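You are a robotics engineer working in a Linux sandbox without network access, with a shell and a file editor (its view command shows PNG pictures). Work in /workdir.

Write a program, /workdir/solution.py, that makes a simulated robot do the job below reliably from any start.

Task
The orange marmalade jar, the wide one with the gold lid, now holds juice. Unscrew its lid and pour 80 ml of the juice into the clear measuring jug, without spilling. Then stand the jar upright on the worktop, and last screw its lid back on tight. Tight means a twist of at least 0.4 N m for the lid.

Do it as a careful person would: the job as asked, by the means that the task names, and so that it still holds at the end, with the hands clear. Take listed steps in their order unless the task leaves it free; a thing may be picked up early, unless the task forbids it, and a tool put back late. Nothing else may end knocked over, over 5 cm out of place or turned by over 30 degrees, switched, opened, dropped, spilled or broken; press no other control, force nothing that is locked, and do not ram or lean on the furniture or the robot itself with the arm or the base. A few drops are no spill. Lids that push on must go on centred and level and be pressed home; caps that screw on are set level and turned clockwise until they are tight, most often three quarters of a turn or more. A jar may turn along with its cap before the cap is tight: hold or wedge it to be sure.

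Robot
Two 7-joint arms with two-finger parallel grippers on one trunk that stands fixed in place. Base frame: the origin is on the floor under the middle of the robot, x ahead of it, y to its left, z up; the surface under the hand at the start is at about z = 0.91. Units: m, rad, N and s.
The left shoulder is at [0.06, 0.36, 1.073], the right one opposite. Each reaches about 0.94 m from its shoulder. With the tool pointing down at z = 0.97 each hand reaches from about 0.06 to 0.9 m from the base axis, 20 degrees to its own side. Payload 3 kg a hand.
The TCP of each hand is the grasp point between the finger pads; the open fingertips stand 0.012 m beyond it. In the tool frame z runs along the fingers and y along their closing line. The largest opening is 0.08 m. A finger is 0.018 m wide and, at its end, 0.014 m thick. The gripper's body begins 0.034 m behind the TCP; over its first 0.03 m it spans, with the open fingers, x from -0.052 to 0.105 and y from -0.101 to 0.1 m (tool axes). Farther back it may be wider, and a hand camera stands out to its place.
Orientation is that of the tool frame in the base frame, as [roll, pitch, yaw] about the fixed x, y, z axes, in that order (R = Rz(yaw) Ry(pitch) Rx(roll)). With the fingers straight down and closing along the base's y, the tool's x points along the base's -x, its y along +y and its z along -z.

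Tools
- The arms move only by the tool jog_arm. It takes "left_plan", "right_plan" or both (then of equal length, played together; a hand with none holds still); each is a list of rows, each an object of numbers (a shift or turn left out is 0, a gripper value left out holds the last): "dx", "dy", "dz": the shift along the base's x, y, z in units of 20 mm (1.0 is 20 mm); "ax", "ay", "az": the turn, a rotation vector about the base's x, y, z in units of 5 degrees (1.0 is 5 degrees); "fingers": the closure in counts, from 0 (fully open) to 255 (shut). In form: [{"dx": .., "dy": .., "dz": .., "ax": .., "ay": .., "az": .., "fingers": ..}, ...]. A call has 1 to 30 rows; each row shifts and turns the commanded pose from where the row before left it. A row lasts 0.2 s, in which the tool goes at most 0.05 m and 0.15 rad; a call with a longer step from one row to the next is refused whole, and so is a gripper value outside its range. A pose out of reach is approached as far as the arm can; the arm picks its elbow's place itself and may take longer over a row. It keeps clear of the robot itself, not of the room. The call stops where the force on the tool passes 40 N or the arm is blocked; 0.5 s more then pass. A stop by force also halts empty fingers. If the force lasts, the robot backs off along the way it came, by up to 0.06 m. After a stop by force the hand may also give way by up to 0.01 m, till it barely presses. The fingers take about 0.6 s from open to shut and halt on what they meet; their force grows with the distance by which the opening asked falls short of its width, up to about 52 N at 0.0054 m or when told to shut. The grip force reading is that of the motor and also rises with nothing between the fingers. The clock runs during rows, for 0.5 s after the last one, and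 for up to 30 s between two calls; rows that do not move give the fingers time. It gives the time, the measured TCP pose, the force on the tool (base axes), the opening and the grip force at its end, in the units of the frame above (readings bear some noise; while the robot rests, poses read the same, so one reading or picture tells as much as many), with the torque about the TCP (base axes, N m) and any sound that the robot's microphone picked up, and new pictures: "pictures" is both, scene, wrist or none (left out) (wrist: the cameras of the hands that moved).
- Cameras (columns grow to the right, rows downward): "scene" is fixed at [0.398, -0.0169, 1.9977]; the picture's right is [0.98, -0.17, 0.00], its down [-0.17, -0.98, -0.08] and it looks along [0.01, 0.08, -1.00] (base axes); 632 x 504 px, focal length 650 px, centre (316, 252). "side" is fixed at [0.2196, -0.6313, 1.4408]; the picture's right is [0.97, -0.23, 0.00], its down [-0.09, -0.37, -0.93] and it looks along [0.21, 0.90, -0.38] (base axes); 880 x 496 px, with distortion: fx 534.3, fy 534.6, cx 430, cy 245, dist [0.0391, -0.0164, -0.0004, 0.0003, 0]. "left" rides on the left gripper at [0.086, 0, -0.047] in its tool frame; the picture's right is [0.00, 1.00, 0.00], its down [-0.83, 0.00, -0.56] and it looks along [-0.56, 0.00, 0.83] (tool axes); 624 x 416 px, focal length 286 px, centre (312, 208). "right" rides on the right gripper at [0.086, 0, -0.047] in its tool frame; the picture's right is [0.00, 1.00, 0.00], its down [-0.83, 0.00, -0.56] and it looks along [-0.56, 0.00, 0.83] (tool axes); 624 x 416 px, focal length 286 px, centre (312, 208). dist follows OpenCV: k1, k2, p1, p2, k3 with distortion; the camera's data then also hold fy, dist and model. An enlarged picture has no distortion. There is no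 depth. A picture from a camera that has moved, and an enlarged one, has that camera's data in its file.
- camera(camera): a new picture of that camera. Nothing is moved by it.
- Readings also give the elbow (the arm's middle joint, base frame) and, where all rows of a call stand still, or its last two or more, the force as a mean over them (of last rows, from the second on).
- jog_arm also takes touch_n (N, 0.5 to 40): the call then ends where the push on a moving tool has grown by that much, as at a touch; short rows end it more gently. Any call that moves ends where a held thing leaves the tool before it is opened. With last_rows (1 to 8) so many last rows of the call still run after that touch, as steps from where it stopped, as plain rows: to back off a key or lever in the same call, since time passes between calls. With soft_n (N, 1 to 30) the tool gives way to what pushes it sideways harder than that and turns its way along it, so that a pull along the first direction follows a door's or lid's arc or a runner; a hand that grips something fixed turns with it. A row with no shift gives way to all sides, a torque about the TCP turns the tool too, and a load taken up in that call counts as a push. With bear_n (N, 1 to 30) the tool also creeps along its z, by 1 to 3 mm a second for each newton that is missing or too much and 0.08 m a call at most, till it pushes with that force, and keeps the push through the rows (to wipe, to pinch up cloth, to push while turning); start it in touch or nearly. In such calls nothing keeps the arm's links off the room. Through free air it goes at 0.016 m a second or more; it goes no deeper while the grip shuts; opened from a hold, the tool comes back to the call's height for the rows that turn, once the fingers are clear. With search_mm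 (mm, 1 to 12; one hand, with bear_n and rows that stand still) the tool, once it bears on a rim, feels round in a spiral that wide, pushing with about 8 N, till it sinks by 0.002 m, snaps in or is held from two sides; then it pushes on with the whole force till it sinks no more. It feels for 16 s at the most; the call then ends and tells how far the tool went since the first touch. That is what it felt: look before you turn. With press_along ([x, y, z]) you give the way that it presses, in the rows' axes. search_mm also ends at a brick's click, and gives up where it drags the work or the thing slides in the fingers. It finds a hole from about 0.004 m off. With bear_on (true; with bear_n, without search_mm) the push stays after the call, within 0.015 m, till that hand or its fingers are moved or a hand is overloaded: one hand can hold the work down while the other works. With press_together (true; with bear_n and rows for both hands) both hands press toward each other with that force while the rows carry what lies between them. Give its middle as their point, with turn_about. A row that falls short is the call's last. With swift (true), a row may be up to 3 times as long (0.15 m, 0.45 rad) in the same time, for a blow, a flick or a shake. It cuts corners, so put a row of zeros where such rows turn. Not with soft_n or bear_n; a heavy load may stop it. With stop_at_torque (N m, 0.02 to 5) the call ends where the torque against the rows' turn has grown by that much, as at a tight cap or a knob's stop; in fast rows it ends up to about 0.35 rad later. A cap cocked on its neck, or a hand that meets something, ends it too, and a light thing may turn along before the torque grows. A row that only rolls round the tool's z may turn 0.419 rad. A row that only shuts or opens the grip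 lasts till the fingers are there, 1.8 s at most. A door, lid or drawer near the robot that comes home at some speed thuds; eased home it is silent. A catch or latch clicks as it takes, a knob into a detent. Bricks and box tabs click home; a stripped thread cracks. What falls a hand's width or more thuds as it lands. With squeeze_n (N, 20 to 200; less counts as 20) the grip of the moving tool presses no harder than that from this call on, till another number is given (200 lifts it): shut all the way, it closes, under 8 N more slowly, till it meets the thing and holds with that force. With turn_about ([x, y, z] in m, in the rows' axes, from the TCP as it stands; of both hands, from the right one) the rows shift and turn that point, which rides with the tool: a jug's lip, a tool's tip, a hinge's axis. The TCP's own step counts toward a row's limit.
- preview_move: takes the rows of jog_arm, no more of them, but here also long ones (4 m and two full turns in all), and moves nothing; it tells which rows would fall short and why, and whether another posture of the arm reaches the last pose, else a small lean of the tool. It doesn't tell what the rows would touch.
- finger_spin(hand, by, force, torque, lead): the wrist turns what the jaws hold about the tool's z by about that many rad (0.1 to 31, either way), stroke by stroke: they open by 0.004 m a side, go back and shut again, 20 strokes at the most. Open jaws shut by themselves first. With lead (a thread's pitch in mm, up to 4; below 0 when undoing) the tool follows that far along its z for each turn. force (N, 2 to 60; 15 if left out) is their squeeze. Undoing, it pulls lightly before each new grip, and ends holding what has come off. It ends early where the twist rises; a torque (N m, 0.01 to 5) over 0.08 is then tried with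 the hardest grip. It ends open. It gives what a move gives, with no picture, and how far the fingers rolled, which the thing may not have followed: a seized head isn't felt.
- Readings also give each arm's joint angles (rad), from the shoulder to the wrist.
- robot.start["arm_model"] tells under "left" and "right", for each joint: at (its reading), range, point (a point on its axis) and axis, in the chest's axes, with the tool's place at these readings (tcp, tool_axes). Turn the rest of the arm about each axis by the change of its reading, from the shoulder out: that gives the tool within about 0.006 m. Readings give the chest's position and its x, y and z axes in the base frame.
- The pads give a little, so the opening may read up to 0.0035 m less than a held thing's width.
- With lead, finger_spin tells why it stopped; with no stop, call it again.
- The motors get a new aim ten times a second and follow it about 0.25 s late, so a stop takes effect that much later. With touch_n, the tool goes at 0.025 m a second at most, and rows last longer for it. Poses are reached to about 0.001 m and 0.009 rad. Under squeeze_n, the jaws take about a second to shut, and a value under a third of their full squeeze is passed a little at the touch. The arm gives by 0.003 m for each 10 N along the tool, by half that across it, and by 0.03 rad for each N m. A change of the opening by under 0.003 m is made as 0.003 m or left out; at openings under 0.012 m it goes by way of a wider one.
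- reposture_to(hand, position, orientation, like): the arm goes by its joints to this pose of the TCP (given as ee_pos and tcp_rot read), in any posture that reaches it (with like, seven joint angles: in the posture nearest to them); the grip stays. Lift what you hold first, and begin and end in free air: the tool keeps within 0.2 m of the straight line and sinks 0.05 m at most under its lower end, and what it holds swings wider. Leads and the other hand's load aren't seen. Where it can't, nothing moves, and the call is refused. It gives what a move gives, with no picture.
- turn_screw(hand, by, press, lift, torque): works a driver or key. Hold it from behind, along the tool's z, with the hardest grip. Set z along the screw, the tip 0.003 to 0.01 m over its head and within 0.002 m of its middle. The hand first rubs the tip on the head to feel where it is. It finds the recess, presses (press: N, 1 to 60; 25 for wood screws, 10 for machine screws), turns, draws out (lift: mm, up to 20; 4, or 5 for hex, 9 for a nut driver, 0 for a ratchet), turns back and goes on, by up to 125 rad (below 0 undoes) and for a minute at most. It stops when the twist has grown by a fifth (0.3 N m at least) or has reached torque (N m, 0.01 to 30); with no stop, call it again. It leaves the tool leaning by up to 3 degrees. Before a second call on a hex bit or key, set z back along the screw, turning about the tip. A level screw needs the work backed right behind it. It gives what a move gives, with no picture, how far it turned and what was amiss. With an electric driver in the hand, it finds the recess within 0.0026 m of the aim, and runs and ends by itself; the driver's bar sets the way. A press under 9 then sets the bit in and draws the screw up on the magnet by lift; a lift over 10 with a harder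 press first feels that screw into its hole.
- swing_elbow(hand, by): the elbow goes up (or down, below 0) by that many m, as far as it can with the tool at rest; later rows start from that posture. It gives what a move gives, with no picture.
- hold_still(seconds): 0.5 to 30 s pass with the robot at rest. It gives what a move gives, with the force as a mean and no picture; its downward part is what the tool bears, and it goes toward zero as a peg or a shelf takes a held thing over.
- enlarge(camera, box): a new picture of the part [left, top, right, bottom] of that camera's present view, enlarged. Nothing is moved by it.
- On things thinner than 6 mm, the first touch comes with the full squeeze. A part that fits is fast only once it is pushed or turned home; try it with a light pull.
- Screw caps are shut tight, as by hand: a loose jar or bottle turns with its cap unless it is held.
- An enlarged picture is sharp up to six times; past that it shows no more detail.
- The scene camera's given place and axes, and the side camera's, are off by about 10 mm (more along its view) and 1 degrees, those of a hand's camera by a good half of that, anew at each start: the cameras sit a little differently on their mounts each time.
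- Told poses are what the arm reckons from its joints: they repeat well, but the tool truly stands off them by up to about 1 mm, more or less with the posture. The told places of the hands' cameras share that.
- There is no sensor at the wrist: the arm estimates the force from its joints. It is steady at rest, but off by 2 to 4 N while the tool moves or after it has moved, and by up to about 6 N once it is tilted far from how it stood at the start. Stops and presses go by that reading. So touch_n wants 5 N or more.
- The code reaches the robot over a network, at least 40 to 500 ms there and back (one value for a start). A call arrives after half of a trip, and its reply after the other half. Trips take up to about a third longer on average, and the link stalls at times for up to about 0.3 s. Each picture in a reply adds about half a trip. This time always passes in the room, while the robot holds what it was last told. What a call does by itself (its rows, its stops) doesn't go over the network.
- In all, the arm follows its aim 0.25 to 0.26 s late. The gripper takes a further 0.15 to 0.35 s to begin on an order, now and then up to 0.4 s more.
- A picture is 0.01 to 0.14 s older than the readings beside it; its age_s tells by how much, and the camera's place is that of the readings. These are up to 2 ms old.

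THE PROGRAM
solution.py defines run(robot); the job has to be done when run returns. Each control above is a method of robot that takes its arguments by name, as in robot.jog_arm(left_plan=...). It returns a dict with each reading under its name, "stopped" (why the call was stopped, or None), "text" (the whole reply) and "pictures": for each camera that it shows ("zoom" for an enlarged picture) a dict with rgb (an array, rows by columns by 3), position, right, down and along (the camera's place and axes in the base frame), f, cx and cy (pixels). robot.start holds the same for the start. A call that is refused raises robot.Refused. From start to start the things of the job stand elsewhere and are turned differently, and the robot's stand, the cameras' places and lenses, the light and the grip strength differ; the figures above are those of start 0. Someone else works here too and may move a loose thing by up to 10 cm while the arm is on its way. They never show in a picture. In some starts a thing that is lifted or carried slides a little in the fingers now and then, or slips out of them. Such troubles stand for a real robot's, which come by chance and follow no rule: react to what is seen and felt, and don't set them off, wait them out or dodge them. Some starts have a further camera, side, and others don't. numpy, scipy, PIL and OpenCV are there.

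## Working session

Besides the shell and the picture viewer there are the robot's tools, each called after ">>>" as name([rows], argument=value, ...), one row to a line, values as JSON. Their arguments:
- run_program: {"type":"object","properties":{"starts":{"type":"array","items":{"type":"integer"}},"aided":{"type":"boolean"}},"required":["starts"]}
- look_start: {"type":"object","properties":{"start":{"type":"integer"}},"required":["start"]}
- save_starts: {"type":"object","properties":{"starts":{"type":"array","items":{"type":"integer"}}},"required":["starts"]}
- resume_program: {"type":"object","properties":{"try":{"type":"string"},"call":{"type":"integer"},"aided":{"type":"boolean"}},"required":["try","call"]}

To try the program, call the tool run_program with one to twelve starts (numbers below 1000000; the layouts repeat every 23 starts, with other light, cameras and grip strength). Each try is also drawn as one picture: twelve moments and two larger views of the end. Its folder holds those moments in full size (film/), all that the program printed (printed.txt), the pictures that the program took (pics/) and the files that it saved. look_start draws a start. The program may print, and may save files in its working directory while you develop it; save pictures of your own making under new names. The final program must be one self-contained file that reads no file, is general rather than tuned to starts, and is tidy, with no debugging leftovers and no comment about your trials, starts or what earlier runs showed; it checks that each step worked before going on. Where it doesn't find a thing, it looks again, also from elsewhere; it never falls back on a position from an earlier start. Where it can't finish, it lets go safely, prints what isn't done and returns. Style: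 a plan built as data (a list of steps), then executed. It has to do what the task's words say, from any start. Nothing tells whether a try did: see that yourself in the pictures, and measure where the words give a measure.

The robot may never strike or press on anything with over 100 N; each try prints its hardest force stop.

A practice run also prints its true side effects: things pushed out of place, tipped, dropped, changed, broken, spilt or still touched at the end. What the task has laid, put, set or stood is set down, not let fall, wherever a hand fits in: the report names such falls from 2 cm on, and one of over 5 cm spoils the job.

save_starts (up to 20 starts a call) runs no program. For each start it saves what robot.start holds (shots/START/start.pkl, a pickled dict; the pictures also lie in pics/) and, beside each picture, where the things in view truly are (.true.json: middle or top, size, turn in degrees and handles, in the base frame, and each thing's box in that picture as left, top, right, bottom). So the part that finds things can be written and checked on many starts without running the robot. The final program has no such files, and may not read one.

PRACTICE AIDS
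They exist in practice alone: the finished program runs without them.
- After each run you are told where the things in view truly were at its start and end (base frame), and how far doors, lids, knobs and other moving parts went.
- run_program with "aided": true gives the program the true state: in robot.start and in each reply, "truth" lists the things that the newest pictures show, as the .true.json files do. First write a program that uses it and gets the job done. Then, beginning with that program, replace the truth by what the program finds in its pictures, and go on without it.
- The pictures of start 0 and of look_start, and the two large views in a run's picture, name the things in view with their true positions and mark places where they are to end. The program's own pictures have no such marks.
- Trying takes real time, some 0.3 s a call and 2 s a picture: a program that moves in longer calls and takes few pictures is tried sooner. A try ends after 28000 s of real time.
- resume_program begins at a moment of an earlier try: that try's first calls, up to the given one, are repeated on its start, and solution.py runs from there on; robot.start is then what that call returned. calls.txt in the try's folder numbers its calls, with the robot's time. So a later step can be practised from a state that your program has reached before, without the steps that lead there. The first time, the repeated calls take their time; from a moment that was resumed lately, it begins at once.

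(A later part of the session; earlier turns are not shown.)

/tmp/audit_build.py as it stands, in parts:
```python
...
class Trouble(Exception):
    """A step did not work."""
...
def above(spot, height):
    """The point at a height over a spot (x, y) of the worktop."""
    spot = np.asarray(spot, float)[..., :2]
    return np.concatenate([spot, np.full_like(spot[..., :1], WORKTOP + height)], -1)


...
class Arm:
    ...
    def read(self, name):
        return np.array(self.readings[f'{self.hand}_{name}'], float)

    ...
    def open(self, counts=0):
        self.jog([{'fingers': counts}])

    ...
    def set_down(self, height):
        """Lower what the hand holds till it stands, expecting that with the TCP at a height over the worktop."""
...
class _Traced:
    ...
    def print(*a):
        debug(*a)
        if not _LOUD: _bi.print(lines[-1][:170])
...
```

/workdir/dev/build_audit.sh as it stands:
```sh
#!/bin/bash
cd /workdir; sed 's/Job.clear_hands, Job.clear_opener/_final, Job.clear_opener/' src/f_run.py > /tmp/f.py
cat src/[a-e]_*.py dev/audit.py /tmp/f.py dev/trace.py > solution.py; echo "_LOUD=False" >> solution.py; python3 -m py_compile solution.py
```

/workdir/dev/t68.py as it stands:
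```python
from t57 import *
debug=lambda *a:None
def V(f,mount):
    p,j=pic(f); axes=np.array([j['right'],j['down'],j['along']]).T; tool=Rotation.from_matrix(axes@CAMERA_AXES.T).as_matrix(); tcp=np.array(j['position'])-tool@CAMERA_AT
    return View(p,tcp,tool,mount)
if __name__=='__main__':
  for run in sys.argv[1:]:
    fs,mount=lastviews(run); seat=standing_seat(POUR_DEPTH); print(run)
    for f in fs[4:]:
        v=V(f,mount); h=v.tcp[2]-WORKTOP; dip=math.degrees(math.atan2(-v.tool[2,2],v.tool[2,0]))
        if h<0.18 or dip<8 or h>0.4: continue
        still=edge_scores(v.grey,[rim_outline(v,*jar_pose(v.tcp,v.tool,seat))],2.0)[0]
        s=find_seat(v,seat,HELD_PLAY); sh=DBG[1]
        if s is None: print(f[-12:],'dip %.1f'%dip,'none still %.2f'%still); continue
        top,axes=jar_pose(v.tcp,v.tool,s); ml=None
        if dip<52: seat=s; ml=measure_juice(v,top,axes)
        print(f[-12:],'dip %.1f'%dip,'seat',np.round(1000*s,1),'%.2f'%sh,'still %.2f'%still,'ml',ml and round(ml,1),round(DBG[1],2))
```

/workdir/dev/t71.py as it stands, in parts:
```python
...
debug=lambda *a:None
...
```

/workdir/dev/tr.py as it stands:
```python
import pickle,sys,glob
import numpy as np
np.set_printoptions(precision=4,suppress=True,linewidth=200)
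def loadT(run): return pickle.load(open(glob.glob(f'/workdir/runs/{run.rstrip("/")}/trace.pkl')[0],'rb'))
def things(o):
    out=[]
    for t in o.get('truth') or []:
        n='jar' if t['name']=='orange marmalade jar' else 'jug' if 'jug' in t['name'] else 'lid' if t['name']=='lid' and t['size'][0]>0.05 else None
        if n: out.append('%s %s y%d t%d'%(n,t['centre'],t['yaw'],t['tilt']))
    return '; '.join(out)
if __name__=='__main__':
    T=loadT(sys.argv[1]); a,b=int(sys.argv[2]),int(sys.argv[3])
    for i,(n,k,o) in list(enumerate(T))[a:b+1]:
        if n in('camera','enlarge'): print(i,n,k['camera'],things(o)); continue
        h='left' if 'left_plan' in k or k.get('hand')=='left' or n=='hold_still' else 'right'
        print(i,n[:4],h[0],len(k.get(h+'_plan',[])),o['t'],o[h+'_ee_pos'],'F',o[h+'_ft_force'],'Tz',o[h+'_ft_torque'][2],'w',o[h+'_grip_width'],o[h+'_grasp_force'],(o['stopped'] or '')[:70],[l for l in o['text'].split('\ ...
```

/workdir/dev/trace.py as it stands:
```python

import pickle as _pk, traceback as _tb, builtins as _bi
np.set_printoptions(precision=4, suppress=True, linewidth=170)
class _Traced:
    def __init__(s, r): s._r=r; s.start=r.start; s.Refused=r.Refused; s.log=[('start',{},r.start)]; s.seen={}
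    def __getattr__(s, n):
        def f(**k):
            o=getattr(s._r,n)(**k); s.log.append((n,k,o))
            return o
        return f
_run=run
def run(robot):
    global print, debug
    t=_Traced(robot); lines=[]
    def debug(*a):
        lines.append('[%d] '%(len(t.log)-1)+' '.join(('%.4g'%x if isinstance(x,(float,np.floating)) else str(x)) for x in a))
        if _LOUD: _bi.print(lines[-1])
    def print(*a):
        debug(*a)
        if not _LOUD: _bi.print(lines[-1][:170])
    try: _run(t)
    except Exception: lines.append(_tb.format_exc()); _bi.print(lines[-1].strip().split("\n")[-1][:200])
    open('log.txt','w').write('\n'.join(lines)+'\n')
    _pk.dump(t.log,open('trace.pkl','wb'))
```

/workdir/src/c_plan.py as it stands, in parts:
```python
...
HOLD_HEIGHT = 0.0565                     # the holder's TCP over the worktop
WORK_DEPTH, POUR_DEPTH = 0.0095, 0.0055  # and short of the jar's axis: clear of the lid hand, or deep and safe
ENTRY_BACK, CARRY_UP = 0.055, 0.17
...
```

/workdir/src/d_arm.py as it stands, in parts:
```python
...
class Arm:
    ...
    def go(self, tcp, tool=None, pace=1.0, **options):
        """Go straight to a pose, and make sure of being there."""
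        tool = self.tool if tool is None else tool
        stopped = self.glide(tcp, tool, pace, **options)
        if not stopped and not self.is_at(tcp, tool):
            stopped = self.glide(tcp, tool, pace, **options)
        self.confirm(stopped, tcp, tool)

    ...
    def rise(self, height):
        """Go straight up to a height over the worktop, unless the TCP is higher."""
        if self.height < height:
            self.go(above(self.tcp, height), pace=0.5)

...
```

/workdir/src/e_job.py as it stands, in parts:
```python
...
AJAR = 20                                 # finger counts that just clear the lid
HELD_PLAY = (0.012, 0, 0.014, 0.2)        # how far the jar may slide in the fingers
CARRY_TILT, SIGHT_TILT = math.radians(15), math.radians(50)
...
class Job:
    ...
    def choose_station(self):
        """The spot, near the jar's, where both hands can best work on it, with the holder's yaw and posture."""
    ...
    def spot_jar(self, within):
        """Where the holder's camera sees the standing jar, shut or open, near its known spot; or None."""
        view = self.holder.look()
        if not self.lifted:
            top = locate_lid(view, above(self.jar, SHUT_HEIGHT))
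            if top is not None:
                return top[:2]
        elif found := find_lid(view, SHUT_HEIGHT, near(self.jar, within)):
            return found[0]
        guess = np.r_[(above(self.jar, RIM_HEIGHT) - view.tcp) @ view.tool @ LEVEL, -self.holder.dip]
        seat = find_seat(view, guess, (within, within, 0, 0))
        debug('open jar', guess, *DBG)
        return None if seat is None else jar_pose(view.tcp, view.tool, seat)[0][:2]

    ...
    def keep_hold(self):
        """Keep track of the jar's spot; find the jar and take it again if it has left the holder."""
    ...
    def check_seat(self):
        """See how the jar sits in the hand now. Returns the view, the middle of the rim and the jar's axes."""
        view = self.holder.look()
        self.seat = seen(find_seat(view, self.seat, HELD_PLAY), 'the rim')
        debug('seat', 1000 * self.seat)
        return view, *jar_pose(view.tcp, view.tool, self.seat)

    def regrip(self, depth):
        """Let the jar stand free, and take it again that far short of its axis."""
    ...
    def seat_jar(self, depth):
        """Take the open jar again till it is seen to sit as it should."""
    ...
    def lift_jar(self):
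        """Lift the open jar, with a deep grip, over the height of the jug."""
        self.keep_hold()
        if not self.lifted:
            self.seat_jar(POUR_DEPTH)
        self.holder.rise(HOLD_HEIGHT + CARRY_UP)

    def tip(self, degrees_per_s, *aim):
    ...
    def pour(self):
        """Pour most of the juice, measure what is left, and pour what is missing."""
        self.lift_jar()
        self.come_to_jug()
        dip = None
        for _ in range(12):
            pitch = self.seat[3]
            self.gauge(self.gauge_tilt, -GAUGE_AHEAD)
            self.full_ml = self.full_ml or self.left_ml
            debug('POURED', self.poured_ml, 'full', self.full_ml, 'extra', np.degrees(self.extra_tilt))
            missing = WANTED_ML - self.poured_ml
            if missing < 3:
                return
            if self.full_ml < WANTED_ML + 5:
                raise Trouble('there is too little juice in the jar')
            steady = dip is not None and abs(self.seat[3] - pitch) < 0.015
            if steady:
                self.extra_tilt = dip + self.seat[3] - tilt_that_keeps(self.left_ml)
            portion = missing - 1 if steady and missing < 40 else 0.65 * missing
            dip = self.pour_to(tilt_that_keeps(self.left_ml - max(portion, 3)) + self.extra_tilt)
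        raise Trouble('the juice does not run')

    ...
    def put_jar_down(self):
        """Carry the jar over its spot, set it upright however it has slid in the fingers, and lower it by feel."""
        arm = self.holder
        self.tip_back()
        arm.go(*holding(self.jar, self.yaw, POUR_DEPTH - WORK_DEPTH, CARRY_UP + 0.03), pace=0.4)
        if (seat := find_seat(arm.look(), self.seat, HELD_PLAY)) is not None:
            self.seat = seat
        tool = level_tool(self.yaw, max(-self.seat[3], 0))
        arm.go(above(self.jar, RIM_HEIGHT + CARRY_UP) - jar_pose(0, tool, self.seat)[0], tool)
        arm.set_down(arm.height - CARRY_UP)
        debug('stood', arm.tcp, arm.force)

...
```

View /tmp/w_056_start266.png

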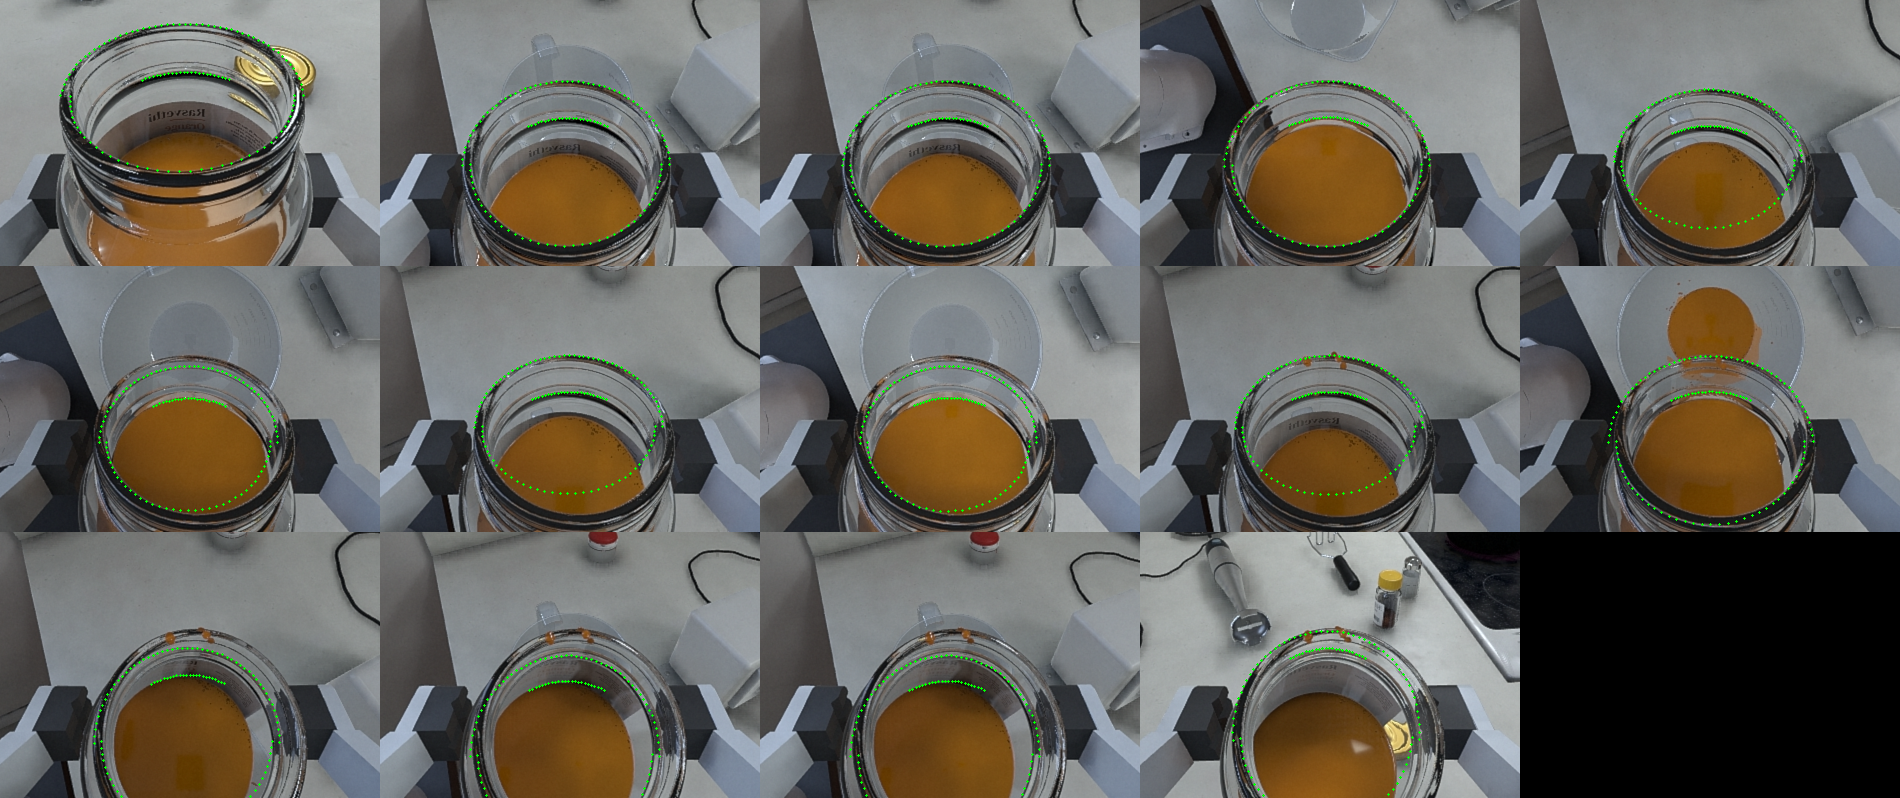

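```bash
cd /workdir; cat src/c_plan.py src/d_arm.py; sed -n 1,112p src/b_vision.py
```

```text
# ---------------------------------------------------------------- arms and room

HOLD_HEIGHT = 0.0565                     # the holder's TCP over the worktop
WORK_DEPTH, POUR_DEPTH = 0.0095, 0.0055  # and short of the jar's axis: clear of the lid hand, or deep and safe
ENTRY_BACK, CARRY_UP = 0.055, 0.17
LID_GRIP = 0.0025                        # the lid hand's TCP over the lid's top
SIGHT_BACK, GAUGE_AHEAD = 0.08, 0.06     # the lip's places for seeing the jug, and the juice without it
STROKE = math.radians(90)                # in a longer one the lid hand would meet the holder's camera
HOLD_POSTURE = np.array([-0.05, 0.15, 0.55, 2.1, -1.7, 1.55, -0.9])
HOLDER_REST = above([0.30, 0.36], 0.59), down_tool(0.0)
OPENER_REST = above([0.38, -0.48], 0.39), down_tool(math.pi / 2)
HAND_BALLS = np.array(
    [(0, y, -0.066, 0.034) for y in (-0.07, -0.035, 0, 0.035, 0.07)]
    + [(0, y, z, 0.014) for y in (-0.05, 0.05) for z in (-0.02, 0.0)]
    + [(-0.033, 0, -0.07, 0.02), (0.06, 0, -0.068, 0.012), (0.09, 0, -0.055, 0.018)])


class Chain:
    """An arm's kinematics, from the model that the robot gives. Postures come in batches (n x 7)."""

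    def __init__(self, start, hand):
        model = start['arm_model'][hand]
        axes, origin = np.array(start['chest axes']).T, np.array(start['chest position'])
        self.at = np.array(model['at'])
        self.low, self.high = np.array(model['range']).T
        self.point = np.array(model['point']) @ axes.T + origin
        self.axis = np.array(model['axis']) @ axes.T
        self.axis /= length(self.axis)[:, None]
        self.tcp = axes @ model['tcp'] + origin
        self.tool = Rotation.from_matrix(axes @ np.array(model['tool_axes']).T).as_matrix()

    def bearing(self, spot):
        """The direction from the shoulder to a spot."""
        return np.arctan2(spot[..., 1] - self.point[0, 1], spot[..., 0] - self.point[0, 0])

    def forward(self, joints):
        """The TCP, the tool's axes, and a point and the direction of each joint's axis."""
        count = len(joints)
        turn, shift = np.tile(np.eye(3), (count, 1, 1)), np.zeros((count, 3))
        points, axes = np.empty((count, 7, 3)), np.empty((count, 7, 3))
        for j in range(7):
            points[:, j], axes[:, j] = turn @ self.point[j] + shift, turn @ self.axis[j]
            turn = turn @ turned(np.outer(joints[:, j] - self.at[j], self.axis[j]))
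            shift = points[:, j] - turn @ self.point[j]
        return turn @ self.tcp + shift, turn @ self.tool, points, axes

    def solve(self, joints, tcp, tool):
        """The postures that the arm takes from these to reach the poses, and their joints' least leeway."""
        for _ in range(40):
            now, axes_now, points, axes = self.forward(joints)
            miss = np.hstack([tcp - now, 0.3 * turn_between(axes_now, tool)])
            size = length(miss)
            if size.max() < 1e-3:
                break
            moves = np.concatenate([np.cross(axes, now[:, None] - points), 0.3 * axes], 2)
            miss *= np.minimum(1, 0.1 / (size + 1e-9))[:, None]
            pull = np.linalg.solve(moves.transpose(0, 2, 1) @ moves + 2e-4 * np.eye(6), miss[..., None])
            joints = np.clip(joints + (moves @ pull)[..., 0], self.low, self.high)
        leeway = np.minimum(joints - self.low, self.high - joints).min(axis=1)
        return joints, np.where(size < 3e-3, leeway, -1.0)

    def balls(self, joints):
        """Balls (x, y, z, radius) that cover the arm's links, and those that cover its hand."""
        tcp, tool, points, axes = self.forward(joints)
        shoulder, upper, elbow, wrist, flange = (points[:, j] for j in (0, 2, 3, 4, 6))
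        fore = axes[:, 4] * np.sign(axes[0, 4] @ (elbow[0] - wrist[0]))
        bulge, along = axes[:, 5], tool[:, :, 2]
        links = [(shoulder + share * (upper - shoulder), 0.07) for share in (0.35, 0.7)]
        links += [(shoulder + side * axes[:, 1], 0.065) for side in (-0.07, 0, 0.07)] + [(shoulder - 0.12 * UP, 0.08)]
        links += [(elbow + side * axes[:, 3], 0.065) for side in (-0.05, 0.05)]
        links += [(wrist + back * fore + out * bulge, radius) for back, out, radius in
                  ((0.33, 0, 0.065), (0.24, 0, 0.06), (0.16, 0.05, 0.045), (0.08, 0.08, 0.045),
                   (0, 0.07, 0.06), (0, 0, 0.055))]
        links += [(flange - back * along, 0.05) for back in (0.115, 0.07, 0.025)]
        links = np.stack([np.c_[centre, np.full(len(tcp), radius)] for centre, radius in links], 1)
        hand = np.tile(HAND_BALLS, (len(tcp), 1, 1))
        hand[..., :3] = tcp[:, None] + HAND_BALLS[:, :3] @ tool.transpose(0, 2, 1)
        return links, hand


def gap_between(first, second):
    apart = length(first[:, :, None, :3] - second[:, None, :, :3])
    return (apart - first[:, :, None, 3] - second[:, None, :, 3]).min(axis=(1, 2))


def holding(spot, yaw, back=0.0, up=0.0):
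    """The holder's pose for a jar at a spot."""
    return above(spot, HOLD_HEIGHT + up) - (WORK_DEPTH + back) * heading(yaw), level_tool(yaw)


def standing_seat(depth):
    """How the standing jar sits in a holder that is so far short of its axis."""
    return np.array([depth, 0.0, RIM_HEIGHT - HOLD_HEIGHT, 0.0])


def stroke_tool(yaw, share):
    """The lid hand's axes, facing a holder with that yaw, at a share of an anticlockwise stroke."""
    return down_tool(yaw + math.pi + (share - 0.5) * STROKE)


def pouring(jug, yaw, seat, tilt, back=0.0, up=0.0):
    """The holder's pose with the jar at a tilt, its lip over the jug and its foot just above the jug's rim."""
    tool = level_tool(yaw, tilt - seat[3])
    lip = LEVEL @ (seat[:3] + turned([0, seat[3], 0]) @ [RIM_RADIUS, 0, 0])
    foot = JAR_HEIGHT * max(math.cos(tilt), 0) + 0.01 * math.sin(tilt)
    return above(jug, JUG_HEIGHT + 0.012 + foot + up) - back * heading(yaw) - tool @ lip, tool


class Room:
    """What is free on and over the worktop."""

    def __init__(self, bare, jar, jug):
        self.jug = jug
        xs, ys = CELLS[:, 0, 0], CELLS[0, :, 1]
        self.edge = xs[int(np.median(bare.argmax(axis=0)[bare.any(axis=0)]))]
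        last = len(ys) - 1 - bare[:, ::-1].argmax(axis=1)
        self.wall = max(ys[int(np.percentile(last[bare.any(axis=1)], 60))], jug[1] + JUG_RIM) + 0.01
        free = bare | (CELLS[..., 0] < self.edge + 0.012)
        free |= (length(CELLS - jar) < JAR_RADIUS + 0.025) | (length(CELLS - jug) < JUG_WITH_HANDLE)
        self.clutter = ndimage.distance_transform_edt(~ndimage.binary_opening(~free, iterations=2)) * CELL

    def from_clutter(self, spots):
        index = np.moveaxis((spots[..., :2] - CELLS[0, 0]) / CELL, -1, 0)
        return ndimage.map_coordinates(self.clutter, index, order=1, mode='nearest')

    def footing(self, spots):
        """How far the worktop is clear round these spots."""
        return np.min([self.from_clutter(spots), spots[..., 0] - self.edge,
                       length(spots - self.jug) - JUG_WITH_HANDLE], axis=0)

    def in_plain_view(self, place):
        """The cells that are seen from a place with no other thing in the way."""
        shares = np.array([0.0, 0.5, 1.0]) * 0.1 / (place[2] - WORKTOP)
        return np.all([self.from_clutter(CELLS + share * (place[:2] - CELLS)) > 0.005 for share in shares], axis=0)

    def clear_way(self, start, ends, radius):
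        """Whether a thing can go low over the worktop, straight from a spot to each of the ends."""
        way = start + np.linspace(0, 1, 25)[:, None, None] * (ends - start)
        gaps = np.minimum(self.from_clutter(way), length(way - self.jug) - JUG_WITH_HANDLE) - radius
        return (gaps > np.minimum(gaps[0] - 0.002, 0.02)).all(axis=0)

    def gap(self, balls):
        """The least gap between each set of balls and the things on the worktop or the wall."""
        height = balls[..., 2] - WORKTOP
        from_jug = (length(balls[..., :2] - self.jug) - JUG_WITH_HANDLE).clip(0)
        gaps = np.min([np.hypot(self.from_clutter(balls), (height - CLUTTER_HEIGHT).clip(0)),
                       np.hypot(from_jug, (height - JUG_HEIGHT).clip(0)), self.wall - balls[..., 1]], axis=0)
        return (gaps - balls[..., 3]).min(axis=-1)

    def ease(self, chain, joints, poses, other=None):
        """Follow the poses from a posture: the postures, and how safe they are (1 is ample, 0 touches)."""
        postures, ease = [], np.inf
        for tcp, tool in poses:
            joints, leeway = chain.solve(joints, tcp, tool)
            links, hand = chain.balls(joints)
            ease = np.minimum(ease, np.minimum(leeway / 0.25, self.gap(np.hstack([links, hand])) / 0.03))
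            if other is not None:
                apart = np.minimum(gap_between(links, np.hstack(other)), gap_between(hand, other[0]))
                ease = np.minimum(ease, apart / 0.02)
            postures.append(joints)
        return postures, ease


def spots_round(centre, reach, step):
    offsets = np.arange(-round(reach / step), round(reach / step) + 1) * step
    return centre + np.dstack(np.meshgrid(offsets, offsets)).reshape(-1, 2)


def rank_stations(room, holder, opener, spots, yaw, cost):
    """The spots and holder's yaws at which both hands can work on the jar, the best first.

    With each come the holder's postures over the jar and at it.
    """
    seed = HOLD_POSTURE - np.outer(holder.bearing(spots), np.eye(7)[0])
    resting = opener.solve(opener.at[None], *OPENER_REST)[0]
    entry = [holding(spots, yaw, *way) for way in ((ENTRY_BACK, CARRY_UP), (ENTRY_BACK, 0), (0, 0))]
    (over, _, at), ease = room.ease(holder, seed, entry, opener.balls(resting))
    strokes = [(above(spots, SHUT_HEIGHT + LID_GRIP), stroke_tool(yaw, share)) for share in (0, 0.5, 1)]
    _, opening = room.ease(opener, np.tile(resting, (len(yaw), 1)), strokes, holder.balls(at))
    ease = np.min([ease, opening, (room.footing(spots) - JAR_RADIUS) / 0.025], axis=0)
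    order = (cost - ease.clip(None, 1) - 0.05 * ease.clip(0, 2)).argsort()
    return [(spots[k], yaw[k], over[k], at[k]) for k in order if ease[k] > 0.15]


def plan_pour(room, holder, joints, seat, opener_balls):
    """The holder's best yaw for pouring, coming from a posture with the jar lifted."""
    skews = np.radians(np.arange(30, 111, 5))
    yaw = holder.bearing(room.jug) + skews
    poses = [pouring(room.jug, yaw, seat, math.radians(tilt), back, 0.04) for tilt, back in
             ((0, SIGHT_BACK), (45, SIGHT_BACK), (45, 0), (70, 0), (92, 0), (45, 0), (35, -GAUGE_AHEAD))]
    ease = room.ease(holder, np.tile(joints, (len(yaw), 1)), poses, opener_balls)[1]
    best = (ease.clip(None, 1.2) - 0.2 * abs(skews - math.radians(70))).argmax()
    debug('pour yaw', np.degrees(yaw[best]), ease[best])
    if ease[best] < 0.05:
        raise Trouble('there is no room to pour')
    return yaw[best]


def plan_lid_place(room, opener, joints, spots, cost, jar, holder_balls):
    """The best of the spots for laying down or picking up the lid: the spot and the lid hand's yaw; or None."""
    if len(spots) == 0:
        return None
    yaws = np.radians(np.arange(30, 211, 15))
    spots, cost, yaw = np.repeat(spots, len(yaws), 0), np.repeat(cost, len(yaws)), np.tile(yaws, len(spots))
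    glass = [[[*above(jar, height), JAR_RADIUS + 0.005] for height in (0.025, 0.05, 0.08)]]
    others = np.hstack([*holder_balls, glass])
    poses = [(above(spots, LID_HEIGHT + lift), down_tool(yaw)) for lift in (0.14, 0.07, 0.0)]
    ease = room.ease(opener, np.tile(joints, (len(yaw), 1)), poses, (others, others))[1]
    best = (ease.clip(None, 1.2) - cost - 0.03 * abs(yaw - math.radians(150))).argmax()
    debug('lid place', spots[best], np.degrees(yaw[best]), ease[best])
    return (spots[best], yaw[best]) if ease[best] > 0.15 else None

# ---------------------------------------------------------------- driving an arm

def eased(count):
    """Shares of a way, starting and ending softly."""
    return (1 - np.cos(np.arange(1, count + 1) * math.pi / count)) / 2


class Arm:
    """One arm with its gripper and camera. Both arms share the newest readings."""

    def __init__(self, robot, readings, hand, load_width):
        self.robot, self.readings, self.hand, self.load_width = robot, readings, hand, load_width
        self.chain = Chain(robot.start, hand)
        self.mount = np.zeros(6)
        self.other = None

    tcp = property(lambda self: self.read('ee_pos'))
    tool = property(lambda self: Rotation.from_euler('xyz', self.read('tcp_rot')).as_matrix())
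    joints = property(lambda self: self.read('joint angles'))
    width = property(lambda self: float(self.read('grip_width')))
    force = property(lambda self: self.read('ft_force'))
    twist = property(lambda self: self.read('ft_torque')[2])
    holds = property(lambda self: abs(self.width - self.load_width) < 0.0035 and self.read('grasp_force') > 15)
    height = property(lambda self: self.tcp[2] - WORKTOP)
    dip = property(lambda self: math.atan2(-self.tool[2, 2], self.tool[2, 0]))

    def read(self, name):
        return np.array(self.readings[f'{self.hand}_{name}'], float)

    def call(self, name, **arguments):
        reply = getattr(self.robot, name)(**arguments)
        self.readings.update(reply)
        return reply

    def jog(self, rows, **options):
        """Play rows; returns why they were stopped, or None."""
        for first in range(0, len(rows), 30):
            stopped = self.call('jog_arm', **{f'{self.hand}_plan': rows[first:first + 30]}, **options)['stopped']
            if stopped:
                return stopped
        return None

    def follow(self, poses, **options):
        """Pass through poses, one for each row; returns why it was stopped, or None."""
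        rows, (tcp, tool) = [], (self.tcp, self.tool)
        for next_tcp, next_tool in poses:
            shift, turn = next_tcp - tcp, turn_between(tool, next_tool)
            parts = int(max(length(shift) / 0.048, length(turn) / 0.145)) + 1
            steps = np.r_[shift / 0.02, np.degrees(turn) / 5] / parts
            rows += [dict(zip(('dx', 'dy', 'dz', 'ax', 'ay', 'az'), steps.tolist()))] * parts
            tcp, tool = next_tcp, next_tool
        return self.jog(rows, **options)

    def turn_to(self, tcp, tool):
        """The turn to a pose: the short way round, unless that would take the wrist far past its stop."""
        turn = turn_between(self.tool, tool)
        swing = (self.chain.bearing(tcp) - self.chain.bearing(self.tcp)) * UP
        wrist = self.joints[6] + (turn - swing) @ self.tool[:, 2] - (self.chain.low[6] + self.chain.high[6]) / 2
        if abs(wrist) > math.pi and length(turn) > math.pi / 3:
            return turn * (1 - 2 * math.pi / length(turn))
        return turn

    def glide(self, tcp, tool, pace, **options):
        """Go straight to a pose; returns why it was stopped, or None."""
        shift, turn = tcp - self.tcp, self.turn_to(tcp, tool)
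        shares = eased(8)[:, None]
        seeds = self.joints + shares * (turn @ self.tool[:, 2]) * np.eye(7)[6]
        self.keep_apart(self.chain.solve(seeds, self.tcp + shares * shift, turned(shares * turn) @ self.tool)[0])
        count = math.ceil(max(length(shift) / 0.027, length(turn) / 0.085, 1e-6) / pace) + 1
        return self.follow([(self.tcp + share * shift, turned(share * turn) @ self.tool)
                            for share in eased(count)], **options)

    def go(self, tcp, tool=None, pace=1.0, **options):
        """Go straight to a pose, and make sure of being there."""
        tool = self.tool if tool is None else tool
        stopped = self.glide(tcp, tool, pace, **options)
        if not stopped and not self.is_at(tcp, tool):
            stopped = self.glide(tcp, tool, pace, **options)
        self.confirm(stopped, tcp, tool)

    def balls(self):
        return self.chain.balls(self.joints[None])

    def keep_apart(self, postures):
        if gap_between(np.hstack(self.chain.balls(postures)), np.hstack(self.other.balls())).min() < -0.008:
            raise Trouble(f'the {self.hand} arm would meet the other one')

    def is_at(self, tcp, tool):
        return length(self.tcp - tcp) < 0.005 and length(turn_between(self.tool, tool)) < 0.04

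    def confirm(self, stopped, tcp, tool):
        if stopped or not self.is_at(tcp, tool):
            raise Trouble(f'the {self.hand} hand did not get to {np.round(tcp, 3)} ({stopped or "out of reach"})')

    def pass_through(self, poses):
        """Pass through poses, and make sure of being at the last."""
        self.confirm(self.follow(poses), *poses[-1])

    def swing(self, posture):
        """Go to the pose of a far posture, along the curve that the joints would take."""
        count = math.ceil(abs(posture - self.joints).max() / 0.05) + 1
        postures = self.joints + eased(count)[:, None] * (posture - self.joints)
        self.keep_apart(postures)
        self.pass_through(list(zip(*self.chain.forward(postures)[:2])))

    def open(self, counts=0):
        self.jog([{'fingers': counts}])

    def grip(self):
        self.jog([{'fingers': 255}])
        if not self.holds:
            raise Trouble(f'the {self.hand} hand has not got hold')

    def sink(self, height):
        """Creep down till the hand touches, which is expected with the TCP at a height. Returns whether it did."""
        z, steps = self.height, []
        while z > height - 0.008:
            steps.append(0.003 if z > height + 0.007 else 0.001)
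            z -= steps[-1]
        return bool(self.jog([{'dz': -step / 0.02} for step in steps], touch_n=6))

    def set_down(self, height):
        """Lower what the hand holds till it stands, expecting that with the TCP at a height over the worktop."""
        if self.height > height + 0.03:
            self.go(above(self.tcp, height + 0.025), pace=0.5)
        for _ in range(4):
            before = self.height
            if not self.sink(height) or not self.holds:
                break
            if self.height < height + 0.003 or self.height > before - 0.0015:
                return
        fault = 'found nothing to set its load on' if self.holds else 'lost its load'
        raise Trouble(f'the {self.hand} hand {fault}')

    def rise(self, height):
        """Go straight up to a height over the worktop, unless the TCP is higher."""
        if self.height < height:
            self.go(above(self.tcp, height), pace=0.5)

    def wait(self, seconds):
        self.call('hold_still', seconds=seconds)

    def picture(self):
        return self.call('camera', camera=self.hand)['pictures'][self.hand]

    def look(self):
        return View(self.picture(), self.tcp, self.tool, self.mount)

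    def calibrate(self):
        """Measure the camera's mount from the open fingers."""
        for _ in range(3):
            self.mount, share = measure_mount(self.picture(), self.width)
            if share > 0.55:
                return
            self.go(self.tcp - [0.0, 0.0, 0.02], turned(0.3 * UP) @ self.tool)
        raise Trouble(f'the {self.hand} camera does not show its fingers')


# ---------------------------------------------------------------- pictures

CAMERA_AT = np.array([0.086, 0.0, -0.0473])
CAMERA_AXES = Rotation.from_matrix([[0, -0.827, -0.562], [1, 0, 0], [0, -0.562, 0.827]]).as_matrix()
WIDER_RIM = np.array([-0.00028, 0.0, 0.00052, 0.02])   # a change of seat that only widens the rim's picture
CELL = 0.002
DBG = []
CELLS = np.dstack(np.meshgrid(np.arange(0.1, 0.9, CELL), np.arange(-0.6, 0.8, CELL), indexing='ij'))


class View:
    """A picture of a hand's camera, with the tool's pose and the error of the camera's mount."""

    def __init__(self, picture, tcp, tool, mount):
        self.rgb = picture['rgb'].astype(np.float32)
        self.grey = np.log(self.rgb.mean(axis=2) + 8)
        self.f, self.centre = picture['f'], np.array([picture['cx'], picture['cy']]) - 0.5
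        self.tcp, self.tool = tcp, tool
        self.set_mount(mount)

    def set_mount(self, mount):
        self.place = self.tcp + self.tool @ (CAMERA_AT + CAMERA_AXES @ mount[:3])
        self.axes = self.tool @ CAMERA_AXES @ turned(mount[3:])

    def project(self, points):
        seen = (points - self.place) @ self.axes
        return self.f * seen[..., :2] / np.maximum(seen[..., 2:], 1e-3) + self.centre

    def chart(self, image, height):
        """An image of this view as a map of the level at that height."""
        return sample(image, self.project(above(CELLS, height)))

    def balanced(self):
        """Red, green and blue, with the colour cast of the pale surfaces taken out."""
        pixels = self.rgb[::4, ::4].reshape(-1, 3)
        pale = (pixels.min(axis=1) > 0.7 * pixels.max(axis=1)) & (pixels[:, 1] >= np.median(pixels[:, 1]))
        white = np.median(pixels[pale], axis=0) if pale.any() else np.full(3, 128.0)
        return np.moveaxis(self.rgb / white, 2, 0).astype(np.float32)

    def gold(self):
        """From 0 to 1: yellow, but not as red as the juice; white glints within count too."""
        red, green, blue = self.balanced()
        yellow = (green - blue) / (green + blue + 0.1)
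        orange = (red - green) / (green - blue + 0.05).clip(0.05)
        gold = (5 * yellow).clip(0, 1) * (4 * (0.75 - orange)).clip(0, 1)
        return np.maximum(gold, ndimage.binary_erosion(ndimage.binary_fill_holes(gold > 0.5), iterations=2))


def sample(image, pixels):
    """An image's values at an (n x m) array of places; nan outside it."""
    places = np.clip(pixels, -1e4, 1e4).astype(np.float32)
    return cv2.remap(image, places, None, cv2.INTER_LINEAR, borderValue=(np.nan,) * 3)


def blurred(image, sigma):
    return cv2.GaussianBlur(image, (0, 0), sigma)


def edge_scores(image, outlines, reach):
    """For each outline (pixels and normals), how much the image rises across it."""
    pixels, normals = (np.array(part) for part in zip(*outlines))
    image = blurred(image, 0.5 * reach)
    rise = sample(image, pixels + reach * normals) - sample(image, pixels - reach * normals)
    return np.nan_to_num(rise).clip(-0.2, 0.3).mean(axis=1)


def fit_edges(image, outline, guess, spread, reaches, least):
    """Fit the numbers of a shape so that its outline lies on the image's edges.

    outline(numbers) gives pixels and the normals along which the image rises there. spread tells
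    how far the numbers may stray from the guess, reaches how far to look in each round (pixels).
    Returns the numbers and the share of the outline that lies on an edge.
    """
    numbers = guess = np.array(guess, float)
    image = blurred(image, 0.8)
    for reach in reaches:
        pixels, normals = outline(numbers)
        steps = np.arange(-reach - 1, reach + 1.1, 0.5)
        lines = sample(image, pixels[:, None] + steps[:, None] * normals[:, None])
        slope, steps = np.nan_to_num(lines[:, 2:] - lines[:, :-2]), steps[1:-1]
        best = (slope * (1 - 0.5 * (steps / (reach + 1)) ** 2))[:, 1:-1].argmax(axis=1) + 1
        before, peak, after = (slope[np.arange(len(best)), best + k] for k in (-1, 0, 1))
        fine = 0.25 * np.clip((after - before) / np.maximum(2 * peak - before - after, 1e-9), -2, 2)
        edges, seen = pixels + (steps[best] + fine)[:, None] * normals, peak > least

        def misses(trial):
            return ((outline(trial)[0] - edges) * normals).sum(axis=1)

        def cost(trial):
            miss, soft = misses(trial)[seen], 0.25 * reach
            return np.r_[np.sign(miss) * soft * np.sqrt(np.log1p((miss / soft) ** 2)), (trial - guess) / spread]

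        numbers = least_squares(cost, numbers, x_scale=spread, max_nfev=15).x
    return numbers, np.mean(seen & (abs(misses(numbers)) < 0.6 * reach))


def pad_edges(width):
    """Points on the edges of the dark finger pads, the edges' directions, and the ways out."""
    side, tip, root, outer, inner, back = 0.00866, 0.012, -0.00354, 0.00926, -0.00011, 0.00802
    edges = np.array([
        [(side, 0.002, tip), (side, outer - 0.002, tip), (0, 0, 1)],
        [(side, outer, tip - 0.003), (side, outer, root + 0.004), (0, 1, 0)],
        [(side - 0.002, back, root), (0.003 - side, back, root), (0, 1, 0)],
        [(-side, outer - 0.002, root), (-side, 0.002, root), (-1, 0, 0)],
        [(-side, inner, root + 0.001), (-side, inner, root + 0.007), (0, -1, 0)]])
    start, end, out = np.repeat(edges, 8, axis=0).transpose(1, 0, 2)
    points = start + np.tile(np.linspace(0, 1, 8), 5)[:, None] * (end - start) + [0, width / 2, 0]
    return [np.vstack([part, part * [1, -1, 1]]) for part in (points, end - start, out)]


def measure_mount(picture, width):
```

```bash
cd /workdir/dev; cat > t78.py <<'E'
import glob,re,numpy as np,pickle
from tr import loadT
for f in sorted(glob.glob('/workdir/runs/0[345]*/log.txt')):
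    run=f.split('/')[-2]
    if int(run[:3])<40: continue
    L=open(f,errors='ignore').read().split('\n'); on=False; out=[]
    for l in L:
        if '== pour' in l: on=True
        if '== stand' in l: on=False
        m=re.match(r'\[(\d+)\] seat \[(.*)\]',l)
        if m and on:
            x,y,z,p=map(float,m.group(2).split()); out.append((x-z*np.tan(p/1000),z,p))
    if out:
        o=np.array(out)
        if o[:,0].max()>11 or o[:,1].min()<42 or abs(o[:,2]).max()>120: print(run,' '.join('%.0f/%.0f/%.0f'%tuple(r) for r in o))
print()
for f in sorted(glob.glob('/workdir/runs/0[345]*/trace.pkl')):
    run=f.split('/')[-2]
    if int(run[:3])<36: continue
    try: T=loadT(run)
    except Exception as e: continue
    for i,(n,k,o) in enumerate(T):
        if o.get('stopped') and 'left the tool' in o['stopped'] and 'left hand' in o['stopped']:
            print(run,i,o['stopped'][:18],'h %.3f'%(o['left_ee_pos'][2]-.91),'w',o['left_grip_width'],'f',o['left_grasp_force'],o.get('sound'),re.findall(r'(thud[^\n]{0,40})',o['text'])[:1])
E
python3 t78.py
```

```text
041_start61 4/45/20 6/44/13 6/44/-17 7/44/-55 8/43/-114 8/43/-114 10/41/-174 14/41/-203 14/41/-209 14/41/-209 14/41/-203 14/41/-207 14/41/-208
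041_start62 5/46/6 5/46/6 6/45/4 5/41/-30 5/41/-31 5/41/-31 5/41/-32
042_start78 6/46/-2 6/46/-3 6/46/3 8/46/-66 10/44/-103 10/44/-102 10/43/-145 10/43/-147
043_start93 5/45/15 5/45/11 5/45/11 5/41/-32 5/41/-33 5/39/-24
046_start100 5/45/5 5/40/7 5/40/3 5/40/2 5/40/-27 5/40/-29 5/40/-27
046_start99 5/45/9 3/28/-33 5/26/18 5/27/-5 5/27/-32 5/27/-35 5/27/-34
047_start111 5/46/6 6/42/-8 6/42/-8 7/42/-55 7/42/-54 7/42/-83 7/42/-83
047_start114 5/46/9 8/40/4 8/40/2 8/40/1 11/40/-51 11/40/-52 11/40/-53
055_start250 5/46/17 5/46/18 8/44/-123 8/44/-124 9/42/-153
055_start258 5/46/10 6/46/-31 7/46/-38 7/47/-23 9/46/-47 12/45/-54 12/45/-53 15/41/-106 15/41/-106 17/40/-71 19/40/-114 19/40/-114 19/40/-114 19/40/-114

038_start1062 84 stopped in row 8 ( h 0.159 w 0.0326 f 0.1 None []
038_start42 98 stopped in row 6 ( h 0.115 w 0.0194 f 0.0 None []
041_start70 86 stopped in row 7 ( h 0.129 w 0.0255 f 0.1 None []
042_start74 87 stopped in row 11  h 0.206 w 0.0327 f 0.6 None ['thud']
046_start106 86 stopped in row 10  h 0.188 w 0.0264 f 0.0 None []
047_start109 81 stopped in row 10  h 0.192 w 0.02 f 0.1 None []
047_start116 86 stopped in row 9 ( h 0.176 w 0.0 f 31.8 None []
```

```bash
cd /workdir; python3 - <<'E'
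import re
def sub(f,a,b):
    s=open(f).read(); assert s.count(a)==1,(f,a,s.count(a)); open(f,'w').write(s.replace(a,b))
sub('src/d_arm.py',"holds = property(lambda self: abs(self.width - self.load_width) < 0.0035 and self.read('grasp_force') > 15)",
    "holds = property(lambda self: self.width > 0.045 and self.read('grasp_force') > 15)")
sub('src/d_arm.py',"""        if not self.holds:
            raise Trouble(f'the {self.hand} hand has not got hold')""","""        if not self.holds or abs(self.width - self.load_width) > 0.0035:
            self.open()
            raise Trouble(f'the {self.hand} hand has not got hold')""")
sub('src/d_arm.py',"""        if self.height > height + 0.03:
            self.go(above(self.tcp, height + 0.025), pace=0.5)""","""        if self.height > height + 0.05:
            self.go(above(self.tcp, height + 0.045), pace=0.5)""")
sub('src/c_plan.py','''def stroke_tool(''','''def sits_safely(seat):
    """Whether the pads are still on the jar's wide part, and about at its axis."""
    ahead, _, up, pitch = seat
    return up > 0.034 and ahead - up * math.tan(pitch) < 0.016 and abs(pitch) < 0.25


def stroke_tool(''')
sub('src/e_job.py',"HELD_PLAY = (0.012, 0, 0.014, 0.2) ","HELD_PLAY = (0.012, 0, 0.024, 0.2) ")
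sub('src/e_job.py',"""        debug('seat', 1000 * self.seat)
""","""        debug('seat', 1000 * self.seat)
        if not sits_safely(self.seat):
            raise Trouble('the jar has slid too far in the fingers')
""")
sub('src/e_job.py','''        """Lift the open jar, with a deep grip, over the height of the jug."""
        self.keep_hold()
        if not self.lifted:
            self.seat_jar(POUR_DEPTH)
        self.holder.rise(HOLD_HEIGHT + CARRY_UP)
''','''        """Lift the open jar over the height of the jug, with a fresh, deep grip; set it down first if need be."""
        self.keep_hold()
        if self.lifted:
            self.put_jar_down()
        self.seat_jar(POUR_DEPTH)
        self.holder.rise(HOLD_HEIGHT + CARRY_UP)
        self.check_seat()
''')
sub('src/e_job.py','''            self.lift_jar()
            self.jar, self.yaw, _ = self.choose_station()''','''            if not self.lifted:
                self.lift_jar()
            self.jar, self.yaw, _ = self.choose_station()''')
E
grep -n "holds" src/*.py; cd dev; python3 t68.py 056_start266 056_start270; cat t71.py
```

```text
src/a_head.py:3:The left hand holds the jar from the side and pours; the right hand works the lid from above.
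src/d_arm.py:24:    holds = property(lambda self: self.width > 0.045 and self.read('grasp_force') > 15)
src/d_arm.py:112:        if not self.holds or abs(self.width - self.load_width) > 0.0035:
src/d_arm.py:125:        """Lower what the hand holds till it stands, expecting that with the TCP at a height over the worktop."""
src/d_arm.py:130:            if not self.sink(height) or not self.holds:
src/d_arm.py:134:        fault = 'found nothing to set its load on' if self.holds else 'lost its load'
src/e_job.py:165:        if arm.holds:
src/e_job.py:209:            if arm.height - before + GIVE * arm.force[2] > 0.002 or not arm.holds:
src/e_job.py:387:        if self.holder.holds and self.lifted and self.jar_tilt > CARRY_TILT + 0.1:
src/e_job.py:473:        """Let the lid hand set down what it holds, and take it away."""
src/e_job.py:475:        if arm.holds and not arm.sink(LID_HEIGHT):
src/e_job.py:487:        if arm.holds and self.lifted:
056_start266
139_left.png dip 14.3 seat [ 3.1 -0.5 24.   7.9] 0.88 still 0.00 ml 164.9 0.98
144_left.png dip 14.6 seat [ 3.1 -0.5 24.   7.1] 0.90 still 0.26 ml 164.4 0.96
146_left.png dip 52.0 seat [ 3.5 -0.7 23.3 -8.6] 0.86 still 0.20 ml None 0.86
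149_left.png dip 32.8 seat [ 8.5 -0.9 17.6 84.2] 0.74 still 0.05 ml 153.0 0.96
152_left.png dip 53.3 none still 0.09
156_left.png dip 25.5 seat [ 8.6 -1.  17.8 95.2] 0.68 still 0.20 ml 155.4 0.84
158_left.png dip 52.4 none still 0.09
167_left.png dip 24.7 seat [ 8.9 -1.2 17.3 92.2] 0.68 still 0.20 ml 125.6 0.6
169_left.png dip 57.2 seat [ 2.2 -1.7 20.8  9.7] 0.70 still 0.11 ml None 0.7
177_left.png dip 25.1 none still 0.03
180_left.png dip 10.1 seat [  -0.    -1.     2.6 -117. ] 0.59 still 0.05 ml None 0.4
183_left.png dip 9.7 none still 0.14
185_left.png dip 10.2 none still 0.14
187_left.png dip 9.8 none still 0.14
056_start270
116_left.png dip 14.1 seat [ 4.9 -0.2 27.2 34. ] 0.84 still 0.06 ml 175.9 1.0
120_left.png dip 14.0 seat [ 5.  -0.2 27.2 34. ] 0.89 still 0.25 ml 175.9 1.0
125_left.png dip 14.0 seat [ 4.9 -0.1 27.3 35.5] 0.88 still 0.24 ml 176.2 1.0
129_left.png dip 13.9 seat [ 4.9 -0.2 27.1 33.6] 0.87 still 0.25 ml 176.0 1.0
134_left.png dip 14.2 seat [ 4.9 -0.2 27.1 33.4] 0.87 still 0.25 ml 175.9 1.0
138_left.png dip 14.2 seat [ 4.9 -0.2 27.1 32.8] 0.84 still 0.25 ml 175.9 1.0
from common import *
import pickle
debug=lambda *a:None
S,G=pickle.load(open('/tmp/SG.pkl','rb'))
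def un(s):
    rgb,f,c,place,axes,tcp,tool=s; v=View(dict(rgb=rgb,f=f,cx=c[0]+.5,cy=c[1]+.5),tcp,tool,np.zeros(6)); v.place=place; v.axes=axes; return v
if __name__=='__main__':
    rows=[]
    for run,i,s,a,b in S:
        v=un(s)
        def ol(d): return rim_outline(v,*jar_pose(v.tcp,v.tool,a+np.r_[d,0]))
        d,sh=fit_edges(v.grey,ol,np.zeros(3),np.full(3,0.003),(4,3,2),0.06)
        p0,n=ol(np.zeros(3)); px=np.sqrt(np.mean(((ol(d)[0]-p0)*n).sum(1)**2))
        p1=rim_outline(v,*jar_pose(v.tcp,v.tool,b))[0]; px1=np.sqrt(np.mean(((p1-p0)*n).sum(1)**2))
        sc=edge_scores(v.grey,[ol(np.array([x,0,0])) for x in(-.001,0,.001)],2.0)
        rows.append((px,run,i,sh,1000*d,px1,1000*(b-a)[3],sc))
    rows.sort(key=lambda r:-r[0])
    for r in rows[:34]: print('%.2f %s %d sh %.2f d %s | next %.2f pitch %.0f'%(r[0],r[1],r[2],r[3],r[4].round(2),r[5],r[6]),r[7].round(2))
    print('low share',[(r[1],r[2],round(r[3],2),round(r[0],2),round(r[5],1)) for r in sorted(rows,key=lambda r:r[3])[:10]])
    print('slid later',[(r[1][4:],r[2],round(r[0],2),round(r[5],1),round(r[6])) for r in rows[34:] if r[5]>1])
    print(np.percentile([r[0] for r in rows],[10,50,75]))
```

```bash
cd /workdir; python3 - <<'E'
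def sub(f,a,b):
    s=open(f).read(); assert s.count(a)==1,(f,a,s.count(a)); open(f,'w').write(s.replace(a,b))
sub('src/e_job.py',"arm.set_down(arm.height - CARRY_UP)","arm.set_down(min(arm.height - CARRY_UP, HOLD_HEIGHT))")
E
bash dev/build_audit.sh
```

```text
(no output)
```

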